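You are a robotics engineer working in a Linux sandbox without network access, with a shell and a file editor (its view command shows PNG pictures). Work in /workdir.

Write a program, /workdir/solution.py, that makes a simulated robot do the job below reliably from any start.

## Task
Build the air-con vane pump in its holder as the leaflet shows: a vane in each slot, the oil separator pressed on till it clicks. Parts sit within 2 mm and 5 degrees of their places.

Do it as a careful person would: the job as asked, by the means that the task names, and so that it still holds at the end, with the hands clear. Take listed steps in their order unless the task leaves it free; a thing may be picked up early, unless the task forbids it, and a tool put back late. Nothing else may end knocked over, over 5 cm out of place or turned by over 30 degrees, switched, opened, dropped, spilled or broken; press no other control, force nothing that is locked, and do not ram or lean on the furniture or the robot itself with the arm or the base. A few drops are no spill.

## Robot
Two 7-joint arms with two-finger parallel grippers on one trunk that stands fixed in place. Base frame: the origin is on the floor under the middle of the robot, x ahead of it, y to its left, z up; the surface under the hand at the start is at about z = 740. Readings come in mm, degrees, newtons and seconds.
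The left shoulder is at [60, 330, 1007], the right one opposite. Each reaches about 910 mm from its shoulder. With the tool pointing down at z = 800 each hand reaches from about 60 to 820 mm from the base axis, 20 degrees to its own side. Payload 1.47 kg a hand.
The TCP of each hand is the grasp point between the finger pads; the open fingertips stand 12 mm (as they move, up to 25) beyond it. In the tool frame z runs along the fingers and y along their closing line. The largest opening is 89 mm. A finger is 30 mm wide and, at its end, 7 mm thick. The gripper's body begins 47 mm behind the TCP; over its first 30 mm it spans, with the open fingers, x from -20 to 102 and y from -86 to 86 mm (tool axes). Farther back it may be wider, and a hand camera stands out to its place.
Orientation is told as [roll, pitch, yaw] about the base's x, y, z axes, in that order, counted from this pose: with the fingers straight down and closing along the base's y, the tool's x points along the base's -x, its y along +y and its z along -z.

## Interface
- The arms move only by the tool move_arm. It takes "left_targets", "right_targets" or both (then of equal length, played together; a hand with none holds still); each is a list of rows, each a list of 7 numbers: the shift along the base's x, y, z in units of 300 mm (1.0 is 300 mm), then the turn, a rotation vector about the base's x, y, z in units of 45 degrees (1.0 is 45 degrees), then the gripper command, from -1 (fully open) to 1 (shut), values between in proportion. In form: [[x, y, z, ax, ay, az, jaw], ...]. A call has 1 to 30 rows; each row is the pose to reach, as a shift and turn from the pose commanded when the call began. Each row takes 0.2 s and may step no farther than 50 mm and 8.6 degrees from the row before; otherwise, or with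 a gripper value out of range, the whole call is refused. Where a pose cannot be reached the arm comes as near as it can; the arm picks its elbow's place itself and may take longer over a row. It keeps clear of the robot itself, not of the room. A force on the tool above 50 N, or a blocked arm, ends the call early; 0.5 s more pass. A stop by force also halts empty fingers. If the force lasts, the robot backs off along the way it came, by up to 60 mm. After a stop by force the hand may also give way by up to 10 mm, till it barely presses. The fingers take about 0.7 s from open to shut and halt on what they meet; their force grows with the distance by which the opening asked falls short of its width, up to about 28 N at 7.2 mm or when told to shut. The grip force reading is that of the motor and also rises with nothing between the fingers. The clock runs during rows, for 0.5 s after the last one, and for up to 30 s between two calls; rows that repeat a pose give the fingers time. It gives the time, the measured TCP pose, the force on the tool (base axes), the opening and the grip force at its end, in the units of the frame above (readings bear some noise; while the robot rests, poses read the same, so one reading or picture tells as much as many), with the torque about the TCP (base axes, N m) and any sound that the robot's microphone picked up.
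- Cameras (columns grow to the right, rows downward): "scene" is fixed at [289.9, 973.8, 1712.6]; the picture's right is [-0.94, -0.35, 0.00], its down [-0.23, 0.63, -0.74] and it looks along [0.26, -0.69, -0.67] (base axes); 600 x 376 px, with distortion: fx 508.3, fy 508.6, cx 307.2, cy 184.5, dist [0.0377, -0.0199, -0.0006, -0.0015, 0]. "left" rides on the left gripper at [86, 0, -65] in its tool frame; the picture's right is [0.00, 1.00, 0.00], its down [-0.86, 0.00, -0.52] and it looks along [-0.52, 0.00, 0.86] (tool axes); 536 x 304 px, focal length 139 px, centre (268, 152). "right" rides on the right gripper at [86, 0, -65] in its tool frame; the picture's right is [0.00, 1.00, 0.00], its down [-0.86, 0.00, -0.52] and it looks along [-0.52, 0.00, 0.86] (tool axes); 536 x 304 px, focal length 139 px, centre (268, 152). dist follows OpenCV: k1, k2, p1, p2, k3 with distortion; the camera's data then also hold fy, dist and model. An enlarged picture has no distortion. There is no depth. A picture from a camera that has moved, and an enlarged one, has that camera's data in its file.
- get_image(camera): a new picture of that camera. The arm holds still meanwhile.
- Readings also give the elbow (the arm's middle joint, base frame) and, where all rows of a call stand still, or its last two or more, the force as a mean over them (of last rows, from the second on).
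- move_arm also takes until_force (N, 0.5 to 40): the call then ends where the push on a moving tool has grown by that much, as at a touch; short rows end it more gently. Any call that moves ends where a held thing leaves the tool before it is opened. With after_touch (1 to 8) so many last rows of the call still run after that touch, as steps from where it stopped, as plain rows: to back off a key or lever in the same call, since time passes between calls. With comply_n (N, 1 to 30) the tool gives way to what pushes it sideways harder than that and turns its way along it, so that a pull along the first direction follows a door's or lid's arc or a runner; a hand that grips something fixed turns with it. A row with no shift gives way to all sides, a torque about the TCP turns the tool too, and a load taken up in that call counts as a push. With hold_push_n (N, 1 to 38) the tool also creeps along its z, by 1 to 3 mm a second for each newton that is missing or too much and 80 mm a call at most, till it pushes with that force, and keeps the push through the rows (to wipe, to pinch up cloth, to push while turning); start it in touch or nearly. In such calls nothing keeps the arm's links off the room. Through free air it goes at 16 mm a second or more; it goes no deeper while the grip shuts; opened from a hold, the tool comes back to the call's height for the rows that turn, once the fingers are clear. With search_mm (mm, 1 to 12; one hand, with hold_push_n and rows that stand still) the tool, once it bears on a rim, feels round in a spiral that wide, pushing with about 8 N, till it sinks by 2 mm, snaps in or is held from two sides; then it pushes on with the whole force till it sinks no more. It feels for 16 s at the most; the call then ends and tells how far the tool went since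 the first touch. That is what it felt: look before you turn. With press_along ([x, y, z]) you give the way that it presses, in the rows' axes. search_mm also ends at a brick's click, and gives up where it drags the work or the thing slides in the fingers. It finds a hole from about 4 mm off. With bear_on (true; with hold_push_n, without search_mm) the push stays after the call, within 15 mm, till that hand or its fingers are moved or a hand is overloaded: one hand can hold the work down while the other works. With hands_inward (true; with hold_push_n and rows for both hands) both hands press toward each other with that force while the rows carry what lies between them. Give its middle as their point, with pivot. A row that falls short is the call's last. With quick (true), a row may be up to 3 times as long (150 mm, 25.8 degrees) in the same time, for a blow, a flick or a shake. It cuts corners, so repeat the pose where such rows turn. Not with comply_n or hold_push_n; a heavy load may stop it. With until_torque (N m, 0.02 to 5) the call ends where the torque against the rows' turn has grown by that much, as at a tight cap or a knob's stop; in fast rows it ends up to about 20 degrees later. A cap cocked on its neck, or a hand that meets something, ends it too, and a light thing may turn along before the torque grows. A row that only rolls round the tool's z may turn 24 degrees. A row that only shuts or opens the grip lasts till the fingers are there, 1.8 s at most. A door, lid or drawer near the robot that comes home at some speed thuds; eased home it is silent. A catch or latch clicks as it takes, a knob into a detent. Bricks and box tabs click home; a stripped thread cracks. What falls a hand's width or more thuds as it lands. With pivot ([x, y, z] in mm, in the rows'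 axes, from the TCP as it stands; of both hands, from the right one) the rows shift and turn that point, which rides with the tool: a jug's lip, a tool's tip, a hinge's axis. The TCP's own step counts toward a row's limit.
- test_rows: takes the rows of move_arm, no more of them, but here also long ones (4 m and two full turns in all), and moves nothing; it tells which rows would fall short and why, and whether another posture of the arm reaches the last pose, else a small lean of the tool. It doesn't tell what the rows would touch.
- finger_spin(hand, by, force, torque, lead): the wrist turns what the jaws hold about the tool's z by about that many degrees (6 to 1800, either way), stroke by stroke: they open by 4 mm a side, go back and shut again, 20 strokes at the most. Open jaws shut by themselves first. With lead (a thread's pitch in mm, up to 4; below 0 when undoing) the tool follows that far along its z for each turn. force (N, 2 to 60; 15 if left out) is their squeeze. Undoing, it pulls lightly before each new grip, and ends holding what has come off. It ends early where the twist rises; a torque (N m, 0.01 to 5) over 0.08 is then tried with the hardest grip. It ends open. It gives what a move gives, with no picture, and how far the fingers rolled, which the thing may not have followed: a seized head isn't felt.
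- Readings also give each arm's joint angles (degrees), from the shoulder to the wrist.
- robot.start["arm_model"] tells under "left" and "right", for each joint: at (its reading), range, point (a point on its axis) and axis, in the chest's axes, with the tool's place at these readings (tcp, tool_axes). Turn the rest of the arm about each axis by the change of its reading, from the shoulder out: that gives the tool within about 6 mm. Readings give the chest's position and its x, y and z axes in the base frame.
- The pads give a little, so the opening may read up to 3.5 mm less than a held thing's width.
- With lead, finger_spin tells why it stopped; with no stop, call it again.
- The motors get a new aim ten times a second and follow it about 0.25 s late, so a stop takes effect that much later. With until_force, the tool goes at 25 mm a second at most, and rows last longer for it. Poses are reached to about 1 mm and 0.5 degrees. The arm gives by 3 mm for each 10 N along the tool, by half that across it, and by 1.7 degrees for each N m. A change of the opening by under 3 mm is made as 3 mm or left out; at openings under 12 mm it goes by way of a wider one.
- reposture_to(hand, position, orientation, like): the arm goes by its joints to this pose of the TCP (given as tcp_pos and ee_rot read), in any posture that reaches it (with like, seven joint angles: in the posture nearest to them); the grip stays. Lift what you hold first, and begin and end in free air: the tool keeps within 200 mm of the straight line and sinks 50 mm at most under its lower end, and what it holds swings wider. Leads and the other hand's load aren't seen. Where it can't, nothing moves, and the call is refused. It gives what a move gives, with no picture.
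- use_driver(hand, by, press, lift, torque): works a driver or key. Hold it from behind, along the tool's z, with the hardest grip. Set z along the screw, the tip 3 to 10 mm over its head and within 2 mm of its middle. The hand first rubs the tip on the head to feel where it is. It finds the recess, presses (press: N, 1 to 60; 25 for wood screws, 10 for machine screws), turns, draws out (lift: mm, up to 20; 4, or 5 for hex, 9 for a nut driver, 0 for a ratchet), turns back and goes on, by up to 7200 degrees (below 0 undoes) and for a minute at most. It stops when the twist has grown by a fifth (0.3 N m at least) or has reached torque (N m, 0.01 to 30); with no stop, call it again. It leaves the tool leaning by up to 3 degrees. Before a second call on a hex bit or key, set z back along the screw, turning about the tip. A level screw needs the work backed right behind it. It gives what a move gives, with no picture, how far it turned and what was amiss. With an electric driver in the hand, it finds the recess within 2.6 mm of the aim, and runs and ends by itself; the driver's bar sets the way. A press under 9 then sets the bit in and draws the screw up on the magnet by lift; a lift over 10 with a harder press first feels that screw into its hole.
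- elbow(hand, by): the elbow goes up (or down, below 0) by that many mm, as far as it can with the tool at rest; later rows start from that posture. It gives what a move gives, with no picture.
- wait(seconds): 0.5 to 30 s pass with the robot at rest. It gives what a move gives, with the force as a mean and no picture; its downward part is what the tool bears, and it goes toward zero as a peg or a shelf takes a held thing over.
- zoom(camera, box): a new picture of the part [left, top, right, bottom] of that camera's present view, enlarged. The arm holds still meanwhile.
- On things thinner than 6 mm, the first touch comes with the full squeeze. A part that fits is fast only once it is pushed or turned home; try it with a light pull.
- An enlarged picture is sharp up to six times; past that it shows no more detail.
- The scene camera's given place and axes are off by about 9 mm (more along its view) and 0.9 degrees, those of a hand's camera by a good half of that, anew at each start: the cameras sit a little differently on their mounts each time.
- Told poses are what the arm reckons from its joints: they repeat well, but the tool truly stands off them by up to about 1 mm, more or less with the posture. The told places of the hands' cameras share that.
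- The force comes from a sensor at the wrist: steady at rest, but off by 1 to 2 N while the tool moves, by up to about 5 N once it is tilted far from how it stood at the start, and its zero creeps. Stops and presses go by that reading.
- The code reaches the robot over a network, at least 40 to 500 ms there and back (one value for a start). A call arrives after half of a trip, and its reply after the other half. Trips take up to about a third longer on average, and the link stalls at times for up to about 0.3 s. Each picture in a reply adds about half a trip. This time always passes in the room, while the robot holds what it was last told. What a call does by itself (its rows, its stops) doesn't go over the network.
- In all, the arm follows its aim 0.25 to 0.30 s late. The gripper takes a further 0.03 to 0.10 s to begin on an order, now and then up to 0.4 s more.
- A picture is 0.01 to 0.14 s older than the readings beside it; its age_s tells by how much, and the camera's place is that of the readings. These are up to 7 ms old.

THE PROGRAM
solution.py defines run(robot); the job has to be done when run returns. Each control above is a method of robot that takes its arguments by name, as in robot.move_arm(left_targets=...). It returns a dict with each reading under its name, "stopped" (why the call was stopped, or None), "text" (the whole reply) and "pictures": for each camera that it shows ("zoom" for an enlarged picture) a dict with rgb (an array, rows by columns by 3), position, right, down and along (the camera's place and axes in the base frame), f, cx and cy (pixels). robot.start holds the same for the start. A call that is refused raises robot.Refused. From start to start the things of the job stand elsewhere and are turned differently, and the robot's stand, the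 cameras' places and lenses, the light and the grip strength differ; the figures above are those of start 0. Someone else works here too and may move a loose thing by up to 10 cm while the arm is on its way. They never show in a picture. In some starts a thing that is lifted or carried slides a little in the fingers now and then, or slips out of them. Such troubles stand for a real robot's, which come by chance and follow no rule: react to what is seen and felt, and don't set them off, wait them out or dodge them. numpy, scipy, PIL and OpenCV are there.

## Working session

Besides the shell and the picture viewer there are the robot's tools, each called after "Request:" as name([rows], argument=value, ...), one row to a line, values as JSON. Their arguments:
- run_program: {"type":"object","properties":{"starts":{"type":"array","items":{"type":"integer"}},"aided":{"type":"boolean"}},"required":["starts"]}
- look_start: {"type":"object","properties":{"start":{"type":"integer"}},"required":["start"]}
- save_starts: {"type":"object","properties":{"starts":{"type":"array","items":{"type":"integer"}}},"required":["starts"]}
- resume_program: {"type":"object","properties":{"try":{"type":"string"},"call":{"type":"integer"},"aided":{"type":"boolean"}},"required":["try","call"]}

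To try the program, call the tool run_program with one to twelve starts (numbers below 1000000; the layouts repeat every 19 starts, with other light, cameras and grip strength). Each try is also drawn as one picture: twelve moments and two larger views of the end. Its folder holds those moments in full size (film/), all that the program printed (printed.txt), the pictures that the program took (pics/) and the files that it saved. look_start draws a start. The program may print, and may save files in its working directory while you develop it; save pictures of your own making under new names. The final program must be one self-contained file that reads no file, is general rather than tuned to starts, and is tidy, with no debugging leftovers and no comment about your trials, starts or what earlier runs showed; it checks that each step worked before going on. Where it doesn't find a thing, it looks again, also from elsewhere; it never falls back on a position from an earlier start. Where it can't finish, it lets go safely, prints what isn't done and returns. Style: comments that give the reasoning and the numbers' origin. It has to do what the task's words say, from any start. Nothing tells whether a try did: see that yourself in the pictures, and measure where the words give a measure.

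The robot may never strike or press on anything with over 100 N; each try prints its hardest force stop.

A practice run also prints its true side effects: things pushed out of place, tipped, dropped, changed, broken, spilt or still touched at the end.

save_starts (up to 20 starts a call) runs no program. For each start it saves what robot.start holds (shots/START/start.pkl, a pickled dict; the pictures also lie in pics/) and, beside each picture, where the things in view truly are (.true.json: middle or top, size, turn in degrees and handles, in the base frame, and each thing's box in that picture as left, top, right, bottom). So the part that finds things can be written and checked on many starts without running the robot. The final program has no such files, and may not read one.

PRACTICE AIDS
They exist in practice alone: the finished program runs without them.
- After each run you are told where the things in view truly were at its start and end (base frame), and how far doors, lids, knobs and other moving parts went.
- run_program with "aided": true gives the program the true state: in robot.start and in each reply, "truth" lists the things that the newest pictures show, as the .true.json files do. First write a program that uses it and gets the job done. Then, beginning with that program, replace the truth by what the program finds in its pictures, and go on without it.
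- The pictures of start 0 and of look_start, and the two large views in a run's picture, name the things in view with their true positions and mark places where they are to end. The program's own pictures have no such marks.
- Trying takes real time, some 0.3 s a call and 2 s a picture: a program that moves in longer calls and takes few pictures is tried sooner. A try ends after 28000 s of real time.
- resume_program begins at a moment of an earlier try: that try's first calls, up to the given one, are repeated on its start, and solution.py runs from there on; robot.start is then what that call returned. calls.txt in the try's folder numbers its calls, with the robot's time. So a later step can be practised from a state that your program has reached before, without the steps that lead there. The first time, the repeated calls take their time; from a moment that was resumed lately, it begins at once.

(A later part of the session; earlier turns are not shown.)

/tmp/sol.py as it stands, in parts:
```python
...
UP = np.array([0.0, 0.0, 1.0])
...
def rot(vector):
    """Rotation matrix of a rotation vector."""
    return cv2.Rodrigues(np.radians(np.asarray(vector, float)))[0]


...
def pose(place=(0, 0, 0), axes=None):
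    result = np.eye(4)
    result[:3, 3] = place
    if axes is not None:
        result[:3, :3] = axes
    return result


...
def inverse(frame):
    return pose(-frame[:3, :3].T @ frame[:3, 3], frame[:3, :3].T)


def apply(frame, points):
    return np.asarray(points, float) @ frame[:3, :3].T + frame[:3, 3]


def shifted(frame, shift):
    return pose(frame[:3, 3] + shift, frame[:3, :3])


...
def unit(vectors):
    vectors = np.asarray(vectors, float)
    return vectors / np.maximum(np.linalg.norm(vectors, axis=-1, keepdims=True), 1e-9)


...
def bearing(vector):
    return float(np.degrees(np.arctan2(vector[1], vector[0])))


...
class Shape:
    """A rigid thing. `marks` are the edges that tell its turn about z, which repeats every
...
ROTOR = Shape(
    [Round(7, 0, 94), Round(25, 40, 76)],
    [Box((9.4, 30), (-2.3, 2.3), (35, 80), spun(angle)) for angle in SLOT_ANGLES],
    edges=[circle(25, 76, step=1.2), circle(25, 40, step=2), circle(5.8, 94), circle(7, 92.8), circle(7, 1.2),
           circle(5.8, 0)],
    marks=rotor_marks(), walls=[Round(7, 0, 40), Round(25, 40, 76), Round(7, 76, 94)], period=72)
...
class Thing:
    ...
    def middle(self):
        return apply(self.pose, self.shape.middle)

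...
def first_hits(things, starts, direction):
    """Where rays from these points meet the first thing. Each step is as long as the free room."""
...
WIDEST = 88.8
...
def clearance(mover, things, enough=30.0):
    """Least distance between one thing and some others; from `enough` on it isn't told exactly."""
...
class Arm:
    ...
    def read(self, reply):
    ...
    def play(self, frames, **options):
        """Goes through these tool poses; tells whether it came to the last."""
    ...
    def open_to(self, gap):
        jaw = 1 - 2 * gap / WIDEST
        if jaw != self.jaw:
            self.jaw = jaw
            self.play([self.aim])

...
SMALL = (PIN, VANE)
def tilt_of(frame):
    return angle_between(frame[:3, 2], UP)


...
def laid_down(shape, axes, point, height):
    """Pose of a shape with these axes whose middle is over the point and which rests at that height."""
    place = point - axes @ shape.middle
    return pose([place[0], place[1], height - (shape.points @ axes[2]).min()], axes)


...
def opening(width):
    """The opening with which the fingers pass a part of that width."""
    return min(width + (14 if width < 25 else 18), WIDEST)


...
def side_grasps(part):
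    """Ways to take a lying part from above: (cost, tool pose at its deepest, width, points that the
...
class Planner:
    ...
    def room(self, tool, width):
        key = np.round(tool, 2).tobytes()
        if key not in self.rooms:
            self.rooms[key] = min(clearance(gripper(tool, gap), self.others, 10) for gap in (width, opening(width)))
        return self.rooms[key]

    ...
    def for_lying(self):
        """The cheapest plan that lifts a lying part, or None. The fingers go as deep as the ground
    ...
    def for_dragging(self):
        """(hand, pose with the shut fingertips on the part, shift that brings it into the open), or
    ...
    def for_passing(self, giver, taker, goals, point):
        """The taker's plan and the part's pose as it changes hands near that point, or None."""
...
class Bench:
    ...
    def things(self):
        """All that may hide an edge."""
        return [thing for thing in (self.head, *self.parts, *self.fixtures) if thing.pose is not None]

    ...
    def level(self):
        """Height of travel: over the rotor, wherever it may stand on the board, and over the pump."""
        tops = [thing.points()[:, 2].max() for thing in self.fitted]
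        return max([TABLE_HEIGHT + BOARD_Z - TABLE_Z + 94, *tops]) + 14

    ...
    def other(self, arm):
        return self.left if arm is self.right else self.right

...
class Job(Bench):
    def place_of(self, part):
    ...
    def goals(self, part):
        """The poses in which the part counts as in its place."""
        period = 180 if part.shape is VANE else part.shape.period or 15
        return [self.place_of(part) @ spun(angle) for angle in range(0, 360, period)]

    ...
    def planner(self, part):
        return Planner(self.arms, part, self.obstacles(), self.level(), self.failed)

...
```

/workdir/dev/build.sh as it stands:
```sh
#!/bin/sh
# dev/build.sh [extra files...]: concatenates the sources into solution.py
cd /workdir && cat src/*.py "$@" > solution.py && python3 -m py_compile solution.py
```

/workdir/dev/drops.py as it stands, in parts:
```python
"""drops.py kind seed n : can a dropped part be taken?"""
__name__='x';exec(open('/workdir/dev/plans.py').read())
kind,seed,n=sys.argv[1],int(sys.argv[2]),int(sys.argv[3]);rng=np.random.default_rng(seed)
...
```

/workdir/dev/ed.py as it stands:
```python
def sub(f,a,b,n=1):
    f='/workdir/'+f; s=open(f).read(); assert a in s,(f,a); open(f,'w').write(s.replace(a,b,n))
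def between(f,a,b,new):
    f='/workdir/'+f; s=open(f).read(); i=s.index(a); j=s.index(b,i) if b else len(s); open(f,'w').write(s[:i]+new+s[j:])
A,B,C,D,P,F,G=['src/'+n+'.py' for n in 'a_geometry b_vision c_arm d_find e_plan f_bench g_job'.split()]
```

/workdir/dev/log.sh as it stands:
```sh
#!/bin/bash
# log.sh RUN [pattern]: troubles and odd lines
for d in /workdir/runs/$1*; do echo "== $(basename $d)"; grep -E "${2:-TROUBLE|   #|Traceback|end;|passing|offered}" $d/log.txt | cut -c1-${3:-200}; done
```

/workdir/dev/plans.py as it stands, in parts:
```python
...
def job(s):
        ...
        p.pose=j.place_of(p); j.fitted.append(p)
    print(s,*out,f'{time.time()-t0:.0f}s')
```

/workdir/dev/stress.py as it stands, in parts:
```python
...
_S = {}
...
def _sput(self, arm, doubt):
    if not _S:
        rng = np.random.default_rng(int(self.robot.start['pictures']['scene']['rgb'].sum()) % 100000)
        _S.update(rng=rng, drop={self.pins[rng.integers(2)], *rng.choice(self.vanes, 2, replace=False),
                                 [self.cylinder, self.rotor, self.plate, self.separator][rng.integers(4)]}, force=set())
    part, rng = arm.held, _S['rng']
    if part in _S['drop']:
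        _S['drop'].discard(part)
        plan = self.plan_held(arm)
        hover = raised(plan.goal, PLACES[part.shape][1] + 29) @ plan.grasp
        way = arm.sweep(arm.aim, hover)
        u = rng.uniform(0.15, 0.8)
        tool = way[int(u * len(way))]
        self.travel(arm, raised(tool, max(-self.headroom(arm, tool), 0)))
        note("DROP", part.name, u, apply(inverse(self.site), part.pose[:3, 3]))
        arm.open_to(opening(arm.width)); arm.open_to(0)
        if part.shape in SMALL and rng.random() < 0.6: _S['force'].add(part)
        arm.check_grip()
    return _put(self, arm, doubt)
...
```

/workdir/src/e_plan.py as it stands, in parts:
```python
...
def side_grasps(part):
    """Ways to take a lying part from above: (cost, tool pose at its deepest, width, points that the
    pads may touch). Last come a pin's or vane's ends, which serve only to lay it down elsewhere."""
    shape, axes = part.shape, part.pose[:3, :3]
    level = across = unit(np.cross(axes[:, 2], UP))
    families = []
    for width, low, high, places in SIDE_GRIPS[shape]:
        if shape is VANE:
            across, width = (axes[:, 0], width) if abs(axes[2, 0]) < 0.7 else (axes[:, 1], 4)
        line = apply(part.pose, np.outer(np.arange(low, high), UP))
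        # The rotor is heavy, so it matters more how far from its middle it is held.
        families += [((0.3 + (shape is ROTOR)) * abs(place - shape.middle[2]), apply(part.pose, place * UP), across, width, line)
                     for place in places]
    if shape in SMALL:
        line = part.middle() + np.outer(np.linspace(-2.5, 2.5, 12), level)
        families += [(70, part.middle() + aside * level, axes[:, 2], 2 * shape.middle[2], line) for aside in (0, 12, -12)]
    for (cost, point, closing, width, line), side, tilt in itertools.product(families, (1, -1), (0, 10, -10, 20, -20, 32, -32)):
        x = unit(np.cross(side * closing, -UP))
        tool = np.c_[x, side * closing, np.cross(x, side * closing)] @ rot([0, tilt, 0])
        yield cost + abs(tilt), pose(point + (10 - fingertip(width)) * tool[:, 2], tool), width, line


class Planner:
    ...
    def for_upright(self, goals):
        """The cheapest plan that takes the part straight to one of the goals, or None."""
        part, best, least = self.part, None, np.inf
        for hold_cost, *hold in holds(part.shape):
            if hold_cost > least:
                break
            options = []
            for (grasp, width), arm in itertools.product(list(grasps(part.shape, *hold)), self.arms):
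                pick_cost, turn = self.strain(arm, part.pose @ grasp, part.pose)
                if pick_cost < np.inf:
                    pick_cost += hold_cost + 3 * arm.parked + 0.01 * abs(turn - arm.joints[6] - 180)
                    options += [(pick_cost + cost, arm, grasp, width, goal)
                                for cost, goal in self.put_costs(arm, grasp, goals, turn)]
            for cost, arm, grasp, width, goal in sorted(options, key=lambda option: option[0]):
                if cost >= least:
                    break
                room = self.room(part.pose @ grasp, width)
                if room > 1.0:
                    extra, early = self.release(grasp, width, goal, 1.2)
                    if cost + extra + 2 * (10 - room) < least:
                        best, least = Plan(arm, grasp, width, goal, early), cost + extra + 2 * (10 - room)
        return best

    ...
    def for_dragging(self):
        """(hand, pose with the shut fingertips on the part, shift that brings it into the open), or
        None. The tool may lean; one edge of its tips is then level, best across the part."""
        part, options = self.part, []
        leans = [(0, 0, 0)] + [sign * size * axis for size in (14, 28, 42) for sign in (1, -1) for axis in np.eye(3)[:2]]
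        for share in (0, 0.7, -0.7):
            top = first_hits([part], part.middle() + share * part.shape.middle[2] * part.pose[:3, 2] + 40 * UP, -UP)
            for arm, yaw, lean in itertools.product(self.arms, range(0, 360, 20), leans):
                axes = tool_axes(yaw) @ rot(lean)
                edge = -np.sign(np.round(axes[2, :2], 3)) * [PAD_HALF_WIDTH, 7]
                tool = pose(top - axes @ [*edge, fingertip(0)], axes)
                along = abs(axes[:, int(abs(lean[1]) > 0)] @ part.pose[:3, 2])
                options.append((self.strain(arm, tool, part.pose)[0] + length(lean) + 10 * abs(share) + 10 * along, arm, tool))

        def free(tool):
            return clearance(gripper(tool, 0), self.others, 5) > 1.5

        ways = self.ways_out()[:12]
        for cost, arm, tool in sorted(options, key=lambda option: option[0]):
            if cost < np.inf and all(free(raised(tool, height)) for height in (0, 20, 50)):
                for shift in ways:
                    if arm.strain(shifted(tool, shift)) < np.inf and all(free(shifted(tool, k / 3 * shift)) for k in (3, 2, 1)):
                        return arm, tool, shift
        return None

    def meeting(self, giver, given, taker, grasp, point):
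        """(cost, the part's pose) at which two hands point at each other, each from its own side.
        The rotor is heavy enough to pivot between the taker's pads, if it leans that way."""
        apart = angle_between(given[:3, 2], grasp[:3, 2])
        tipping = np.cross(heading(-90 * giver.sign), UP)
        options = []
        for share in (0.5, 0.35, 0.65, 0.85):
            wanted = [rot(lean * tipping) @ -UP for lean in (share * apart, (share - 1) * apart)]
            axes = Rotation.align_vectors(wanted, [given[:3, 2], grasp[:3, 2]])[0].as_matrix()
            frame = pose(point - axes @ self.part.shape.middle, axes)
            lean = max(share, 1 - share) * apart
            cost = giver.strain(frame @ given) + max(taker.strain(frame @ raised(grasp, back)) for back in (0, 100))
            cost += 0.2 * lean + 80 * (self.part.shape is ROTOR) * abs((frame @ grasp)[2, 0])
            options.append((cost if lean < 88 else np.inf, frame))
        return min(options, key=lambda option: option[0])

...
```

```bash
cd /workdir && cat > /tmp/e4.py <<'E'
exec(open('/workdir/dev/ed.py').read())
sub(P,'''            top = first_hits([part], part.middle() + share * part.shape.middle[2] * part.pose[:3, 2] + 40 * UP, -UP)
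''','''            top = first_hits([solid], part.middle() + share * part.shape.middle[2] * part.pose[:3, 2] + 40 * UP, -UP)
''')
sub(P,'''        part, options = self.part, []
        leans =''','''        part, options = self.part, []
        solid = Thing("", Shape(part.shape.solids, edges=[part.shape.plain]), part.pose)
        leans =''')
E
python3 /tmp/e4.py; cat > dev/drops2.py <<'E'
"""drops2.py kind seed n : can a dropped rotor/separator be taken and passed?"""
__name__='x';exec(open('/workdir/dev/plans.py').read())
kind,seed,n=sys.argv[1],int(sys.argv[2]),int(sys.argv[3]);rng=np.random.default_rng(seed)
from collections import Counter
cnt=Counter();t0=time.time()
for trial in range(n):
    s=int(rng.integers(19));j=job(s)
    part=getattr(j,kind)
    if part.pose is None: continue
    for p in j.parts[:j.parts.index(part)]:
        p.pose=j.place_of(p);j.fitted.append(p)
    start=part.pose[:3,3];others=[t for t in j.things() if t is not part]
    while True:
        u=rng.random()**1.5;spot=start*(1-u)+u*j.head.pose[:3,3]+rng.normal(0,35,3)
        z=first_hits(j.room[1:],np.r_[spot[:2],800],-UP)[2]
        part.pose=laid_down(part.shape,rot([0,0,rng.uniform(0,360)])@rot([90,0,0]),spot,z+.1)
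        if clearance(part,others+j.room[:1])>0.2 and clearance(part,j.room[1:])>-0.5: break
    pl=j.planner(part).for_lying();where=(s,apply(inverse(j.site),part.middle()).round(),round(bearing(part.pose[:3,2])))
    if pl is None:
        dr=j.planner(part).for_dragging()
        print('NONE',*where,'drag',dr and (dr[0].side,round(180-tilt_of(dr[1])),dr[2][:2].round().tolist()),flush=True);cnt['none']+=1
    else:
        a=pl.arm;a.grasp=inverse(pl.grasp);a.width=pl.width;a.held=part
        f=j.planner(part).for_passing(a,j.other(a),j.goals(part),np.array([500,20+j.site[1,3]/2,j.level()+50]))
        cnt[(pl.width,f is not None)]+=1
        if f is None: print('no pass',*where,pl.width,pl.grasp[:3,3],round(tilt_of(pl.grasp)),flush=True)
print(kind,cnt,f'{time.time()-t0:.0f}s')
E
(timeout 550 python3 dev/drops2.py rotor 1 50 > /tmp/a.txt & timeout 550 python3 dev/drops2.py separator 1 50 > /tmp/b.txt; wait); cat /tmp/a.txt /tmp/b.txt
```

```text
NONE 8 [-51.  59. -21.] -152 drag ('right', 0, [-48.0, 0.0])
NONE 9 [ 46.  71. -21.] 2 drag ('left', 0, [38.0, 14.0])
NONE 14 [ 78.  47. -21.] 112 drag ('left', 0, [18.0, 15.0])
NONE 8 [-43.  58. -21.] -157 drag ('right', 0, [-56.0, 0.0])
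NONE 18 [ 56.  52. -21.] -33 drag ('right', 0, [20.0, 35.0])
rotor Counter({(50, True): 33, (14, True): 12, 'none': 5}) 369s
no pass 1 [ -20. -321.  -38.] 105 40 [ 0.   14.09 12.  ] 90
NONE 1 [ 10. -77. -26.] -161 drag ('right', 14, [-7.0, -39.0])
no pass 5 [ -97. -162.  -26.] -103 40 [-0.   14.09 12.  ] 90
no pass 8 [  92. -247.  -26.] 122 40 [ 0.   14.09 12.  ] 90
no pass 16 [  13. -110.  -26.] 148 40 [ 0.   14.09 12.  ] 90
no pass 2 [  10. -204.  -26.] -64 40 [ 0.   14.09 12.  ] 90
no pass 4 [  -7. -102.  -26.] -120 40 [-0.   13.87 14.45] 100
no pass 18 [  17. -159.  -26.] 99 40 [ 0.   14.09 12.  ] 90
no pass 13 [-226. -153.  -38.] -145 40 [-0.   14.09 12.  ] 90
no pass 15 [-94. -76. -26.] -147 40 [ 0.   14.09 12.  ] 90
no pass 2 [ -23. -220.  -26.] 98 40 [ 0.  14.3 12. ] 90
no pass 10 [  96. -178.  -26.] -177 40 [ 0.   13.87 14.45] 100
no pass 5 [ -79. -159.  -26.] 91 40 [ 0.  14.3 12. ] 90
NONE 0 [ 130. -220.  -26.] -90 drag ('right', 14, [8.0, 0.0])
```

```bash
cd /workdir && cat > dev/passes.py <<'E'
__name__='x';exec(open('/workdir/dev/plans.py').read())
for kind in sys.argv[1:]:
  for s,side in ((3,0),(3,1)):
    j=job(s);part={'sep':j.separator,'sep148':j.separator,'vane':j.vanes[1],'vanee':j.vanes[1],'pin':j.pins[1],'rotor':j.rotor}[kind]
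    for p in j.parts[:j.parts.index(part)]:
        p.pose=j.place_of(p);j.fitted.append(p)
    part.pose=laid_down(part.shape,rot([148,0,0] if kind=='sep148' else [0,90,0] if kind=='vanee' else [90,0,0]),np.array([450,0,0.]),740)
    out=[];seen=set()
    for cost,tool,width,line in side_grasps(part):
        g=inverse(part.pose)@tool;a=j.arms[side];a.grasp=inverse(g);a.width=width
        if part.shape in SMALL and g[2,3]>part.shape.middle[2]: continue
        tl=round(tilt_of(g))
        if cost>=70 or round(180-tilt_of(tool)) in (10,): continue
        f=j.planner(part).for_passing(a,j.other(a),j.goals(part),np.array([500,20+j.site[1,3]/2,j.level()+50]))
        out.append(f"w{width} z{g[2,3]:.0f} t{tl} cam{'+' if g[2,0]>0 else '-'}:{'ok' if f else 'NO'}")
    print(kind,j.arms[side].side,' | '.join(out),flush=True)
E
(timeout 560 python3 dev/passes.py sep sep148 > /tmp/a.txt & timeout 560 python3 dev/passes.py vane vanee pin > /tmp/b.txt; wait); cat /tmp/a.txt /tmp/b.txt
```

```text
sep left w40 z12 t90 cam+:NO | w40 z7 t70 cam+:ok | w40 z17 t110 cam+:NO | w40 z5 t58 cam+:ok | w40 z19 t122 cam+:NO | w40 z12 t90 cam-:ok | w40 z17 t110 cam-:NO | w40 z7 t70 cam-:ok | w40 z19 t122 cam-:NO | w40 z5 t58 cam-:ok
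sep right w40 z12 t90 cam+:NO | w40 z7 t70 cam+:ok | w40 z17 t110 cam+:NO | w40 z5 t58 cam+:ok | w40 z19 t122 cam+:NO | w40 z12 t90 cam-:ok | w40 z17 t110 cam-:NO | w40 z7 t70 cam-:ok | w40 z19 t122 cam-:NO | w40 z5 t58 cam-:ok
vane left w15 z3 t90 cam-:ok | w15 z8 t110 cam-:ok | w15 z-2 t70 cam-:ok | w15 z11 t122 cam-:NO | w15 z-5 t58 cam-:ok | w15 z3 t90 cam+:ok | w15 z-2 t70 cam+:ok | w15 z8 t110 cam+:NO | w15 z-5 t58 cam+:ok | w15 z11 t122 cam+:NO | w15 z-4 t90 cam-:ok | w15 z1 t110 cam-:ok | w15 z-9 t70 cam-:ok | w15 z4 t122 cam-:NO | w15 z-12 t58 cam-:ok | w15 z-4 t90 cam+:ok | w15 z-9 t70 cam+:ok | w15 z1 t110 cam+:NO | w15 z-12 t58 cam+:ok | w15 z4 t122 cam+:NO
vane right w15 z3 t90 cam-:ok | w15 z8 t110 cam-:ok | w15 z-2 t70 cam-:ok | w15 z11 t122 cam-:NO | w15 z-5 t58 cam-:ok | w15 z3 t90 cam+:ok | w15 z-2 t70 cam+:ok | w15 z8 t110 cam+:NO | w15 z-5 t58 cam+:ok | w15 z11 t122 cam+:NO | w15 z-4 t90 cam-:ok | w15 z1 t110 cam-:ok | w15 z-9 t70 cam-:ok | w15 z4 t122 cam-:NO | w15 z-12 t58 cam-:ok | w15 z-4 t90 cam+:ok | w15 z-9 t70 cam+:ok | w15 z1 t110 cam+:NO | w15 z-12 t58 cam+:ok | w15 z4 t122 cam+:NO
vanee left w4 z3 t90 cam-:ok | w4 z8 t110 cam-:ok | w4 z-2 t70 cam-:ok | w4 z11 t122 cam-:ok | w4 z-5 t58 cam-:ok | w4 z3 t90 cam+:ok | w4 z-2 t70 cam+:ok | w4 z8 t110 cam+:ok | w4 z-5 t58 cam+:ok | w4 z11 t122 cam+:ok | w4 z-4 t90 cam-:ok | w4 z1 t110 cam-:ok | w4 z-9 t70 cam-:ok | w4 z4 t122 cam-:ok | w4 z-12 t58 cam-:ok | w4 z-4 t90 cam+:ok | w4 z-9 t70 cam+:ok | w4 z1 t110 cam+:ok | w4 z-12 t58 cam+:ok | w4 z4 t122 cam+:ok
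vanee right w4 z3 t90 cam-:ok | w4 z8 t110 cam-:ok | w4 z-2 t70 cam-:ok | w4 z11 t122 cam-:ok | w4 z-5 t58 cam-:ok | w4 z3 t90 cam+:ok | w4 z-2 t70 cam+:ok | w4 z8 t110 cam+:ok | w4 z-5 t58 cam+:ok | w4 z11 t122 cam+:NO | w4 z-4 t90 cam-:ok | w4 z1 t110 cam-:ok | w4 z-9 t70 cam-:ok | w4 z4 t122 cam-:ok | w4 z-12 t58 cam-:ok | w4 z-4 t90 cam+:ok | w4 z-9 t70 cam+:ok | w4 z1 t110 cam+:ok | w4 z-12 t58 cam+:ok | w4 z4 t122 cam+:ok
pin left w6 z14 t90 cam+:ok | w6 z9 t70 cam+:ok | w6 z19 t110 cam+:ok | w6 z6 t58 cam+:ok | w6 z22 t122 cam+:ok | w6 z14 t90 cam-:ok | w6 z19 t110 cam-:ok | w6 z9 t70 cam-:ok | w6 z22 t122 cam-:ok | w6 z6 t58 cam-:ok | w6 z4 t90 cam+:ok | w6 z-1 t70 cam+:ok | w6 z9 t110 cam+:ok | w6 z-4 t58 cam+:ok | w6 z12 t122 cam+:ok | w6 z4 t90 cam-:ok | w6 z9 t110 cam-:ok | w6 z-1 t70 cam-:ok | w6 z12 t122 cam-:ok | w6 z-4 t58 cam-:ok/tmp/sol.py:1284: UserWarning: Optimal rotation is not uniquely or poorly defined for the given sets of vectors.
  axes = Rotation.align_vectors(wanted, [given[:3, 2], grasp[:3, 2]])[0].as_matrix()
```

```bash
cd /workdir && sed -n '/^def side_grasps/,/^class Planner/p' src/e_plan.py && cat > /tmp/e5.py <<'E'
exec(open('/workdir/dev/ed.py').read())
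sub(P,'''        yield cost + abs(tilt), pose(point''','''        # The other hand comes over the free end, so body and camera should lean away from it.
        free_end = -axes[:, 2] if shape in SMALL and (point - part.middle()) @ axes[:, 2] > 0 else axes[:, 2]
        crowding = max((0.12 * tool[:, 0] - tool[:, 2]) @ free_end, 0)
        yield cost + abs(tilt) + 160 * crowding, pose(point''')
sub(P,'''        options = []
        for share in (0.5, 0.35, 0.65, 0.85):
            wanted''','''        options = [(np.inf, None)]
        for share in (0.5, 0.35, 0.65, 0.85):
            most = max(share, 1 - share) * apart
            if not 10 < most < 88:
                continue
            wanted''')
sub(P,'''            lean = max(share, 1 - share) * apart
''','')
sub(P,'''            cost += 0.2 * lean + 80 * (self.part.shape is ROTOR) * abs((frame @ grasp)[2, 0])
            options.append((cost if lean < 88 else np.inf, frame))''','''            options.append((cost + 0.2 * most + 80 * (self.part.shape is ROTOR) * abs((frame @ grasp)[2, 0]), frame))''')
E
python3 /tmp/e5.py && dev/build.sh dev/dbg.py dev/stress.py && (timeout 280 python3 dev/drops2.py separator 1 25 > /tmp/a.txt & timeout 280 python3 dev/drops.py vane 3 40 > /tmp/b.txt; wait); cat /tmp/a.txt /tmp/b.txt
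```

```text
def side_grasps(part):
    """Ways to take a lying part from above: (cost, tool pose at its deepest, width, points that the
    pads may touch). Last come a pin's or vane's ends, which serve only to lay it down elsewhere."""
    shape, axes = part.shape, part.pose[:3, :3]
    level = across = unit(np.cross(axes[:, 2], UP))
    families = []
    for width, low, high, places in SIDE_GRIPS[shape]:
        if shape is VANE:
            across, width = (axes[:, 0], width) if abs(axes[2, 0]) < 0.7 else (axes[:, 1], 4)
        line = apply(part.pose, np.outer(np.arange(low, high), UP))
        # The rotor is heavy, so it matters more how far from its middle it is held.
        families += [((0.3 + (shape is ROTOR)) * abs(place - shape.middle[2]), apply(part.pose, place * UP), across, width, line)
                     for place in places]
    if shape in SMALL:
        line = part.middle() + np.outer(np.linspace(-2.5, 2.5, 12), level)
        families += [(70, part.middle() + aside * level, axes[:, 2], 2 * shape.middle[2], line) for aside in (0, 12, -12)]
    for (cost, point, closing, width, line), side, tilt in itertools.product(families, (1, -1), (0, 10, -10, 20, -20, 32, -32)):
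        x = unit(np.cross(side * closing, -UP))
        tool = np.c_[x, side * closing, np.cross(x, side * closing)] @ rot([0, tilt, 0])
        yield cost + abs(tilt), pose(point + (10 - fingertip(width)) * tool[:, 2], tool), width, line


class Planner:
NONE 1 [ 10. -77. -26.] -161 drag ('right', 14, [-7.0, -39.0])
no pass 4 [  -7. -102.  -26.] -120 40 [-0.   13.87 14.45] 100
no pass 10 [  96. -178.  -26.] -177 40 [ 0.   13.87 14.45] 100
NONE 0 [ 130. -220.  -26.] -90 drag ('right', 14, [8.0, 0.0])
separator Counter({(40, True): 21, 'none': 2, (40, False): 2}) 278s
NONE 15 vane 1 (90, 0, 0) [-66. -21. -44.] 65 drag ('left', 14, [-45.0, -16.0]) 8s then 15
NONE 5 vane 3 (90, 0, 0) [ -84. -161.  -44.] -171 drag ('right', 0, [-20.0, 35.0]) 4s then 15
NONE 15 vane 4 (90, 0, 0) [-31. -56. -44.] 4 drag ('left', 28, [-72.0, 0.0]) 8s then 15
NONE 5 vane 4 (90, 0, 0) [-42. -46. -44.] 122 drag ('left', 28, [-53.0, -19.0]) 9s then 15
NONE 0 vane 1 (90, 0, 0) [-57.  -3. -44.] 163 drag ('right', 28, [-60.0, 22.0]) 7s then 15
NONE 10 vane 2 (90, 0, 0) [-43. -63. -44.] -116 drag ('right', 14, [-56.0, 0.0]) 6s then 15
NONE 7 vane 4 (0, 90, 0) [-31. -39. -39.] 4 drag ('left', 42, [-72.0, 0.0]) 9s then 4
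NONE 12 vane 4 (90, 0, 0) [-58. -50. -44.] 76 drag ('left', 0, [-31.0, -26.0]) 7s then 15
NONE 12 vane 3 (0, 90, 0) [-42. -30. -39.] 120 drag None 11s then None
NONE 15 vane 1 (90, 0, 0) [-45. -66. -44.] -176 drag ('left', 0, [-56.0, 0.0]) 6s then 15
NONE 4 vane 4 (0, 90, 0) [ -15. -190.  -39.] -38 drag ('right', 0, [28.0, -48.0]) 3s then 4
NONE 1 vane 4 (90, 0, 0) [-23. -91. -44.] 5 drag ('right', 0, [20.0, -35.0]) 5s then 15
NONE 13 vane 5 (0, 90, 0) [ -5. -49. -39.] 133 drag None 11s then None
vane 40 none 13 hard 2 by ends 7 177s
```

```bash
cd /workdir && python3 - <<'E'
s=open('dev/stress.py').read()
s=s.replace("u = rng.uniform(0.15, 0.8)","u = rng.uniform(0.0, 0.92)")
s=s.replace("""        arm.open_to(opening(arm.width)); arm.open_to(0)
        if part.shape in SMALL and rng.random() < 0.6: _S['force'].add(part)
""","""        if rng.random() < 0.6:
            arm.jaw = 1 - 2 * (arm.width + 8) / WIDEST
            arm.play([shifted(arm.aim, k * 14 * unit((hover[:3, 3] - arm.aim[:3, 3]) * [1, 1, 0])) for k in range(0, 4)])
        arm.open_to(opening(arm.width)); arm.open_to(0)
""")
open('dev/stress.py','w').write(s)
E
dev/build.sh dev/dbg.py dev/stress.py && echo ok
```

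```text
ok
```

Request:
run_program(starts=[88,96,97,98,99,102,105,106])

```text
start 88: the program ran to its end; ended at 1343 s after 746 calls; force stops 0; side effects: none; picture: runs/022_start88/film.png
truly, at the start (base frame, mm): dowel pin middle [527.0, 155.0, 779.0], turned -90.0 degrees; dowel pin middle [582.0, 155.0, 779.0], turned -90.0 degrees; oval-bore cylinder middle [461.0, 64.0, 767.0], turned -60.0 degrees; slotted rotor middle [733.0, 204.0, 799.0], turned -131.0 degrees; sliding vane middle [547.0, -60.0, 770.0], turned -90.0 degrees; sliding vane middle [547.0, -98.0, 770.0], turned -90.0 degrees; sliding vane middle [547.0, -136.0, 770.0], turned -90.0 degrees; sliding vane middle [547.0, -174.0, 770.0], turned -90.0 degrees; sliding vane middle [547.0, -212.0, 770.0], turned -90.0 degrees; compressor rear plate middle [472.0, -130.0, 764.0], turned 17.0 degrees; oil separator middle [647.0, 138.0, 770.0], turned 167.0 degrees; compressor front head middle [597.0, 40.0, 776.0], turned -90.0 degrees; red work board middle [627.0, 40.0, 766.0], turned -90.0 degrees
truly, at the end (base frame, mm): dowel pin middle [635.0, 39.0, 816.0], turned -99.0 degrees; oval-bore cylinder middle [597.0, 41.0, 816.0], turned -92.0 degrees; slotted rotor middle [597.0, 41.0, 805.0], turned -165.0 degrees; compressor rear plate middle [597.0, 41.0, 847.0], turned 87.0 degrees; oil separator middle [597.0, 41.0, 864.0], turned 149.0 degrees; yellow patch lead middle [555.0, 790.0, 742.0]; yellow banana plug middle [688.0, 764.0, 746.0], turned 90.0 degrees
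The pump is built.

start 96: the program ran to its end; ended at 1481 s after 932 calls; force stops 0; side effects: none; picture: runs/022_start96/film.png
truly, at the start (base frame, mm): dowel pin middle [627.0, 205.0, 779.0], turned -90.0 degrees; dowel pin middle [682.0, 205.0, 779.0], turned -90.0 degrees; oval-bore cylinder middle [735.0, 358.0, 770.0], turned 78.0 degrees; slotted rotor middle [844.0, 243.0, 799.0], turned 30.0 degrees; sliding vane middle [647.0, -10.0, 770.0], turned -90.0 degrees; sliding vane middle [647.0, -48.0, 770.0], turned -90.0 degrees; sliding vane middle [647.0, -86.0, 770.0], turned -90.0 degrees; sliding vane middle [647.0, -124.0, 770.0], turned -90.0 degrees; sliding vane middle [647.0, -162.0, 770.0], turned -90.0 degrees; compressor rear plate middle [819.0, -8.0, 765.0], turned -149.0 degrees; oil separator middle [614.0, -252.0, 758.0], turned 45.0 degrees
truly, at the end (base frame, mm): oval-bore cylinder middle [697.0, 91.0, 816.0], turned 91.0 degrees; slotted rotor middle [697.0, 91.0, 805.0], turned -17.0 degrees; compressor rear plate middle [808.0, -5.0, 765.0], turned -149.0 degrees; oil separator middle [614.0, -252.0, 758.0], turned 45.0 degrees
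Stopped: the rear plate couldn't be fitted.
Not fitted: rear plate, oil separator.

start 97: the program ran to its end; ended at 592 s after 293 calls; force stops 0; side effects: none; picture: runs/022_start97/film.png
truly, at the start (base frame, mm): dowel pin middle [527.0, 205.0, 779.0], turned -90.0 degrees; dowel pin middle [582.0, 205.0, 779.0], turned -90.0 degrees; oval-bore cylinder middle [469.0, 128.0, 768.0], turned 27.0 degrees; slotted rotor middle [747.0, 177.0, 799.0], turned -129.0 degrees; sliding vane middle [547.0, -10.0, 770.0], turned -90.0 degrees; sliding vane middle [547.0, -48.0, 770.0], turned -90.0 degrees; sliding vane middle [547.0, -86.0, 770.0], turned -90.0 degrees; sliding vane middle [547.0, -124.0, 770.0], turned -90.0 degrees; sliding vane middle [547.0, -162.0, 770.0], turned -90.0 degrees; compressor rear plate middle [474.0, -192.0, 763.0], turned 173.0 degrees; oil separator middle [666.0, -200.0, 765.0], turned 28.0 degrees; compressor front head middle [597.0, 90.0, 776.0], turned -90.0 degrees; red work board middle [627.0, 90.0, 766.0], turned -90.0 degrees
truly, at the end (base frame, mm): dowel pin middle [527.0, 205.0, 779.0], turned -90.0 degrees; dowel pin middle [630.0, 100.0, 825.0], turned -100.0 degrees; oval-bore cylinder middle [469.0, 128.0, 768.0], turned 27.0 degrees; slotted rotor middle [747.0, 177.0, 799.0], turned -129.0 degrees; sliding vane middle [547.0, -10.0, 770.0], turned -90.0 degrees; sliding vane middle [547.0, -48.0, 770.0], turned -90.0 degrees; sliding vane middle [547.0, -86.0, 770.0], turned -90.0 degrees; sliding vane middle [547.0, -124.0, 770.0], turned -90.0 degrees; sliding vane middle [547.0, -162.0, 770.0], turned -90.0 degrees; compressor rear plate middle [474.0, -192.0, 763.0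], turned 173.0 degrees; oil separator middle [666.0, -200.0, 765.0], turned 28.0 degrees; yellow patch lead middle [555.0, 840.0, 742.0]
Stopped: the dowel pin 1 couldn't be fitted.
Not fitted: dowel pin 1, dowel pin 2, cylinder, rotor, vane 1, vane 2, vane 3, vane 4, vane 5, rear plate, oil separator.

start 98: the program ran to its end; ended at 841 s after 345 calls; force stops 0; side effects: none; picture: runs/022_start98/film.png
truly, at the start (base frame, mm): dowel pin middle [577.0, 155.0, 779.0], turned -90.0 degrees; dowel pin middle [632.0, 155.0, 779.0], turned -90.0 degrees; oval-bore cylinder middle [647.0, 245.0, 770.0], turned 168.0 degrees; slotted rotor middle [782.0, 142.0, 799.0], turned -144.0 degrees; sliding vane middle [597.0, -60.0, 770.0], turned -90.0 degrees; sliding vane middle [597.0, -98.0, 770.0], turned -90.0 degrees; sliding vane middle [597.0, -136.0, 770.0], turned -90.0 degrees; sliding vane middle [597.0, -174.0, 770.0], turned -90.0 degrees; sliding vane middle [597.0, -212.0, 770.0], turned -90.0 degrees; compressor rear plate middle [524.0, -123.0, 764.0], turned -167.0 degrees; oil separator middle [617.0, -275.0, 758.0], turned -49.0 degrees; compressor front head middle [647.0, 40.0, 776.0], turned -90.0 degrees; red work board middle [677.0, 40.0, 766.0], turned -90.0 degrees
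truly, at the end (base frame, mm): dowel pin middle [577.0, 155.0, 779.0], turned -90.0 degrees; dowel pin middle [646.0, 54.0, 801.0], turned -57.0 degrees; oval-bore cylinder middle [647.0, 245.0, 770.0], turned 168.0 degrees; slotted rotor middle [782.0, 142.0, 799.0], turned -144.0 degrees; sliding vane middle [597.0, -60.0, 770.0], turned -90.0 degrees; sliding vane middle [597.0, -98.0, 770.0], turned -90.0 degrees; sliding vane middle [597.0, -136.0, 770.0], turned -90.0 degrees; sliding vane middle [597.0, -174.0, 770.0], turned -90.0 degrees; sliding vane middle [597.0, -212.0, 770.0], turned -90.0 degrees; compressor rear plate middle [524.0, -123.0, 764.0], turned -167.0 degrees; oil separator middle [617.0, -275.0, 758.0], turned -49.0 degrees; yellow patch lead middle [605.0, 790.0, 742.0]
Stopped: the dowel pin 1 couldn't be fitted.
Not fitted: dowel pin 1, dowel pin 2, cylinder, rotor, vane 1, vane 2, vane 3, vane 4, vane 5, rear plate, oil separator.

start 99: the program ran to its end; ended at 1272 s after 801 calls; force stops 0; side effects: none; picture: runs/022_start99/film.png
truly, at the start (base frame, mm): dowel pin middle [627.0, 205.0, 779.0], turned -90.0 degrees; dowel pin middle [682.0, 205.0, 779.0], turned -90.0 degrees; oval-bore cylinder middle [556.0, 34.0, 766.0], turned -137.0 degrees; slotted rotor middle [564.0, 267.0, 787.0], turned -141.0 degrees; sliding vane middle [647.0, -10.0, 770.0], turned -90.0 degrees; sliding vane middle [647.0, -48.0, 770.0], turned -90.0 degrees; sliding vane middle [647.0, -86.0, 770.0], turned -90.0 degrees; sliding vane middle [647.0, -124.0, 770.0], turned -90.0 degrees; sliding vane middle [647.0, -162.0, 770.0], turned -90.0 degrees; compressor rear plate middle [730.0, -77.0, 765.0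], turned -66.0 degrees; oil separator middle [645.0, -212.0, 758.0], turned -56.0 degrees; compressor front head middle [697.0, 90.0, 776.0], turned -90.0 degrees
truly, at the end (base frame, mm): dowel pin middle [659.0, 89.0, 816.0], turned -129.0 degrees; dowel pin middle [735.0, 92.0, 816.0], turned -103.0 degrees; oval-bore cylinder middle [697.0, 90.0, 816.0], turned -87.0 degrees; slotted rotor middle [697.0, 90.0, 805.0], turned -159.0 degrees; sliding vane middle [707.0, 106.0, 816.0], turned -123.0 degrees; sliding vane middle [686.0, 104.0, 816.0], turned 129.0 degrees; sliding vane middle [681.0, 84.0, 816.0], turned 21.0 degrees; sliding vane middle [698.0, 73.0, 816.0], turned -87.0 degrees; compressor rear plate middle [697.0, 90.0, 847.0], turned -87.0 degrees; oil separator middle [697.0, 90.0, 864.0], turned -83.0 degrees
The pump is built.

start 102: the program ran to its end; ended at 1549 s after 901 calls; force stops 0; side effects: none; picture: runs/022_start102/film.png
truly, at the start (base frame, mm): dowel pin middle [527.0, 55.0, 779.0], turned -90.0 degrees; dowel pin middle [582.0, 55.0, 779.0], turned -90.0 degrees; oval-bore cylinder middle [547.0, 187.0, 770.0], turned -144.0 degrees; slotted rotor middle [613.0, -179.0, 799.0], turned 48.0 degrees; sliding vane middle [547.0, -160.0, 770.0], turned -90.0 degrees; sliding vane middle [547.0, -198.0, 770.0], turned -90.0 degrees; sliding vane middle [547.0, -236.0, 770.0], turned -90.0 degrees; sliding vane middle [547.0, -274.0, 770.0], turned -90.0 degrees; sliding vane middle [547.0, -312.0, 770.0], turned -90.0 degrees; compressor rear plate middle [588.0, -397.0, 753.0], turned -133.0 degrees; oil separator middle [715.0, -216.0, 770.0], turned -88.0 degrees; compressor front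 head middle [597.0, -60.0, 776.0], turned -90.0 degrees
truly, at the end (base frame, mm): dowel pin middle [559.0, -60.0, 816.0], turned -90.0 degrees; dowel pin middle [635.0, -60.0, 816.0], turned -100.0 degrees; oval-bore cylinder middle [597.0, -60.0, 816.0], turned -90.0 degrees; slotted rotor middle [597.0, -60.0, 805.0], turned 52.0 degrees; compressor rear plate middle [597.0, -60.0, 847.0], turned -90.0 degrees; oil separator middle [597.0, -60.0, 864.0], turned -87.0 degrees; yellow patch lead middle [555.0, 690.0, 742.0]; yellow banana plug middle [688.0, 664.0, 746.0], turned 90.0 degrees; yellow banana plug middle [688.0, 716.0, 746.0], turned 90.0 degrees
The pump is built.

start 105: the program ran to its end; ended at 1495 s after 871 calls; force stops 0; side effects: none; picture: runs/022_start105/film.png
truly, at the start (base frame, mm): dowel pin middle [577.0, 155.0, 779.0], turned -90.0 degrees; dowel pin middle [632.0, 155.0, 779.0], turned -90.0 degrees; oval-bore cylinder middle [563.0, 290.0, 770.0], turned 121.0 degrees; slotted rotor middle [667.0, -112.0, 799.0], turned -18.0 degrees; sliding vane middle [597.0, -60.0, 770.0], turned -90.0 degrees; sliding vane middle [597.0, -98.0, 770.0], turned -90.0 degrees; sliding vane middle [597.0, -136.0, 770.0], turned -90.0 degrees; sliding vane middle [597.0, -174.0, 770.0], turned -90.0 degrees; sliding vane middle [597.0, -212.0, 770.0], turned -90.0 degrees; compressor rear plate middle [773.0, -129.0, 765.0], turned 76.0 degrees; oil separator middle [742.0, -228.0, 770.0], turned -132.0 degrees; compressor front head middle [647.0, 40.0, 776.0], turned -90.0 degrees; red work board middle [677.0, 40.0, 766.0], turned -90.0 degrees
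truly, at the end (base frame, mm): dowel pin middle [609.0, 40.0, 816.0], turned -89.0 degrees; dowel pin middle [685.0, 41.0, 816.0], turned 45.0 degrees; oval-bore cylinder middle [647.0, 40.0, 816.0], turned 91.0 degrees; slotted rotor middle [647.0, 40.0, 805.0], turned -19.0 degrees; sliding vane middle [657.0, 54.0, 816.0], turned -127.0 degrees; sliding vane middle [637.0, 54.0, 816.0], turned 125.0 degrees; sliding vane middle [631.0, 36.0, 816.0], turned 17.0 degrees; sliding vane middle [647.0, 23.0, 816.0], turned -91.0 degrees; sliding vane middle [663.0, 35.0, 816.0], turned -19.0 degrees; compressor rear plate middle [647.0, 41.0, 847.0], turned 90.0 degrees; oil separator middle [647.0, 41.0, 864.0], turned -131.0 degrees; yellow patch lead middle [605.0, 790.0, 742.0]
The pump is built.

start 106: the program ran to its end; ended at 2403 s after 1261 calls; force stops 0; side effects: none; picture: runs/022_start106/film.png
truly, at the start (base frame, mm): dowel pin middle [577.0, 155.0, 779.0], turned -90.0 degrees; dowel pin middle [632.0, 155.0, 779.0], turned -90.0 degrees; oval-bore cylinder middle [536.0, 260.0, 770.0], turned 117.0 degrees; slotted rotor middle [790.0, 264.0, 799.0], turned 145.0 degrees; sliding vane middle [597.0, -60.0, 770.0], turned -90.0 degrees; sliding vane middle [597.0, -98.0, 770.0], turned -90.0 degrees; sliding vane middle [597.0, -136.0, 770.0], turned -90.0 degrees; sliding vane middle [597.0, -174.0, 770.0], turned -90.0 degrees; sliding vane middle [597.0, -212.0, 770.0], turned -90.0 degrees; compressor rear plate middle [678.0, -246.0, 763.0], turned -123.0 degrees; oil separator middle [541.0, 44.0, 770.0], turned 111.0 degrees
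truly, at the end (base frame, mm): oval-bore cylinder middle [647.0, 40.0, 816.0], turned 89.0 degrees; slotted rotor middle [647.0, 40.0, 805.0], turned -92.0 degrees; sliding vane middle [658.0, 54.0, 816.0], turned -127.0 degrees; sliding vane middle [636.0, 56.0, 816.0], turned 125.0 degrees; sliding vane middle [630.0, 35.0, 816.0], turned 17.0 degrees; sliding vane middle [647.0, 23.0, 816.0], turned -91.0 degrees; sliding vane middle [663.0, 34.0, 816.0], turned -19.0 degrees; compressor rear plate middle [653.0, -42.0, 797.0], turned -101.0 degrees; oil separator middle [541.0, 44.0, 770.0], turned 111.0 degrees; yellow patch lead middle [605.0, 790.0, 742.0]
Stopped: the rear plate couldn't be fitted.
Not fitted: rear plate, oil separator.
```

```bash
cd /workdir; dev/log.sh 022 "TROUBLE|DROP|drag |end;|Traceback" 130 | awk '{k=$0; sub(/^\[[^]]*\] /,"",k); if(k==p){n++} else {if(n)print "   x" n+1; n=0; print}; p=k}'
```

```text
== 022_start102
[200s c108 v32] DROP dowel pin 1 0.21 [-0.23 84.88 62.85]
[203s c110 v32] TROUBLE the dowel pin 1 has slipped out of the fingers
[600s c381 v62] DROP vane 2 0.75 [-12.21   3.57  68.8 ]
[602s c383 v62] TROUBLE the vane 2 has slipped out of the fingers
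[803s c474 v88] TROUBLE the vane 2 can't change hands as it is held
[947s c560 v96] TROUBLE the vane 3 has slipped out of the fingers
   x2
[1137s c676 v112] DROP vane 5 0.79 [  9.93 -34.1   68.96]
[1141s c679 v112] TROUBLE the vane 5 has slipped out of the fingers
[1409s c810 v145] DROP rear plate 0.41 [  -5.44 -185.69   67.97]
[1413s c813 v145] TROUBLE the rear plate has slipped out of the fingers
[1549s c901 v158] end; cpu 290.16 elbow min y -469.10
== 022_start105
[177s c95 v30] DROP dowel pin 1 0.04 [-11.18 104.99  62.6 ]
[181s c98 v30] TROUBLE the dowel pin 1 has slipped out of the fingers
[215s c120 v35] TROUBLE the fingers didn't shut on the dowel pin 1
[515s c311 v56] DROP cylinder 0.46 [-36.74 106.41  61.96]
[519s c314 v56] TROUBLE the cylinder has slipped out of the fingers
[748s c452 v73] DROP vane 1 0.58 [-2.91 -8.56 67.93]
[752s c455 v73] TROUBLE the vane 1 has slipped out of the fingers
[1055s c603 v106] DROP vane 2 0.25 [ -40.44 -105.78   69.04]
[1059s c606 v106] TROUBLE the vane 2 has slipped out of the fingers
[1495s c871 v140] end; cpu 236.82 elbow min y -412.00
== 022_start106
[271s c158 v36] DROP dowel pin 2 0.04 [-70.94 104.    62.42]
[273s c160 v36] TROUBLE the dowel pin 2 has slipped out of the fingers
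[505s c309 v56] TROUBLE the fingers didn't shut on the rotor
[639s c382 v66] DROP vane 1 0.89 [ 8.25 14.93 67.78]
[641s c384 v66] TROUBLE the vane 1 has slipped out of the fingers
[752s c447 v88] TROUBLE the vane 1 isn't where it was
[957s c553 v126] TROUBLE the vane 1 can't change hands as it is held
[1105s c638 v134] DROP vane 2 0.70 [-19.8  -18.17  68.55]
[1107s c640 v134] TROUBLE the vane 2 has slipped out of the fingers
[1631s c933 v194] DROP rear plate 0.73 [  2.53 -37.22  68.01]
[1635s c936 v194] TROUBLE the rear plate has slipped out of the fingers
[1793s c1001 v214] TROUBLE the rear plate isn't where it was
   x4
[2347s c1233 v300] TROUBLE the rear plate has moved
[2355s c1238 v301] TROUBLE no hand can take the rear plate as it lies
   x6
[2403s c1261 v306] end; cpu 678.70 elbow min y -371.10
== 022_start88
[216s c100 v30] DROP dowel pin 1 0.36 [11.46 56.3  62.33]
[220s c103 v30] TROUBLE the dowel pin 1 has slipped out of the fingers
[236s c114 v33] TROUBLE the dowel pin 1 isn't where it was
   x2
[812s c471 v76] TROUBLE the vane 4 has slipped out of the fingers
[961s c550 v87] DROP vane 5 0.76 [ -8.74 -52.29  68.69]
[965s c553 v87] TROUBLE the vane 5 has slipped out of the fingers
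[990s c567 v91] drag left 28.00 [-45.11 -16.42   0.  ]
[1016s c572 v91] TROUBLE no hand can take the vane 5 as it lies
[1175s c652 v100] DROP rear plate 0.05 [-123.14 -164.79   78.9 ]
[1178s c654 v100] TROUBLE the rear plate has slipped out of the fingers
[1343s c746 v113] end; cpu 188.82 elbow min y -414.90
== 022_start96
[204s c105 v34] DROP dowel pin 1 0.44 [10.16 57.49 61.65]
[208s c108 v34] TROUBLE the dowel pin 1 has slipped out of the fingers
[223s c119 v37] TROUBLE the dowel pin 1 has moved
[248s c136 v39] TROUBLE the fingers didn't shut on the dowel pin 1
[708s c471 v77] DROP vane 4 0.61 [-30.71 -82.71  70.07]
[712s c474 v77] TROUBLE the vane 4 has slipped out of the fingers
[843s c550 v88] DROP vane 5 0.66 [-14.76 -84.65  69.94]
[845s c552 v88] TROUBLE the vane 5 has slipped out of the fingers
[997s c641 v100] DROP rear plate 0.60 [ 39.05 -34.15  72.66]
[1000s c644 v100] TROUBLE the rear plate has slipped out of the fingers
[1054s c678 v107] TROUBLE the fingers didn't shut on the rear plate
   x11
[1481s c932 v147] end; cpu 222.46 elbow min y -343.10
== 022_start97
[196s c97 v29] DROP dowel pin 1 0.77 [33.88 10.08 63.05]
[200s c100 v29] TROUBLE the dowel pin 1 has slipped out of the fingers
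[226s c116 v34] TROUBLE the dowel pin 1 isn't where it was
   x7
[481s c260 v81] TROUBLE no hand can take the dowel pin 1 as it lies
   x3
[588s c292 v84] TROUBLE the dowel pin 1 doesn't go home
[592s c293 v84] end; cpu 180.86 elbow min y -406.20
== 022_start98
[206s c100 v31] DROP dowel pin 1 0.50 [24.75 28.53 61.87]
[209s c102 v31] TROUBLE the dowel pin 1 has slipped out of the fingers
[373s c175 v56] TROUBLE the dowel pin 1 isn't where it was
   x2
[681s c312 v101] TROUBLE no hand can take the dowel pin 1 as it lies
   x9
[841s c345 v109] end; cpu 312.20 elbow min y -446.90
== 022_start99
[279s c167 v37] DROP dowel pin 2 0.44 [-55.6   57.59  61.41]
[281s c169 v37] TROUBLE the dowel pin 2 has slipped out of the fingers
[615s c408 v69] DROP vane 3 0.01 [ -48.13 -164.21   67.25]
[618s c410 v69] TROUBLE the vane 3 has slipped out of the fingers
[659s c434 v74] TROUBLE the vane 3 can't change hands as it is held
   x2
[837s c531 v84] DROP vane 4 0.30 [ -42.14 -157.64   68.9 ]
[840s c534 v84] TROUBLE the vane 4 has slipped out of the fingers
[1032s c655 v100] DROP rear plate 0.19 [  25.21 -132.29   67.07]
[1036s c658 v100] TROUBLE the rear plate has slipped out of the fingers
   x3
[1272s c801 v121] end; cpu 177.91 elbow min y -391.80
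```

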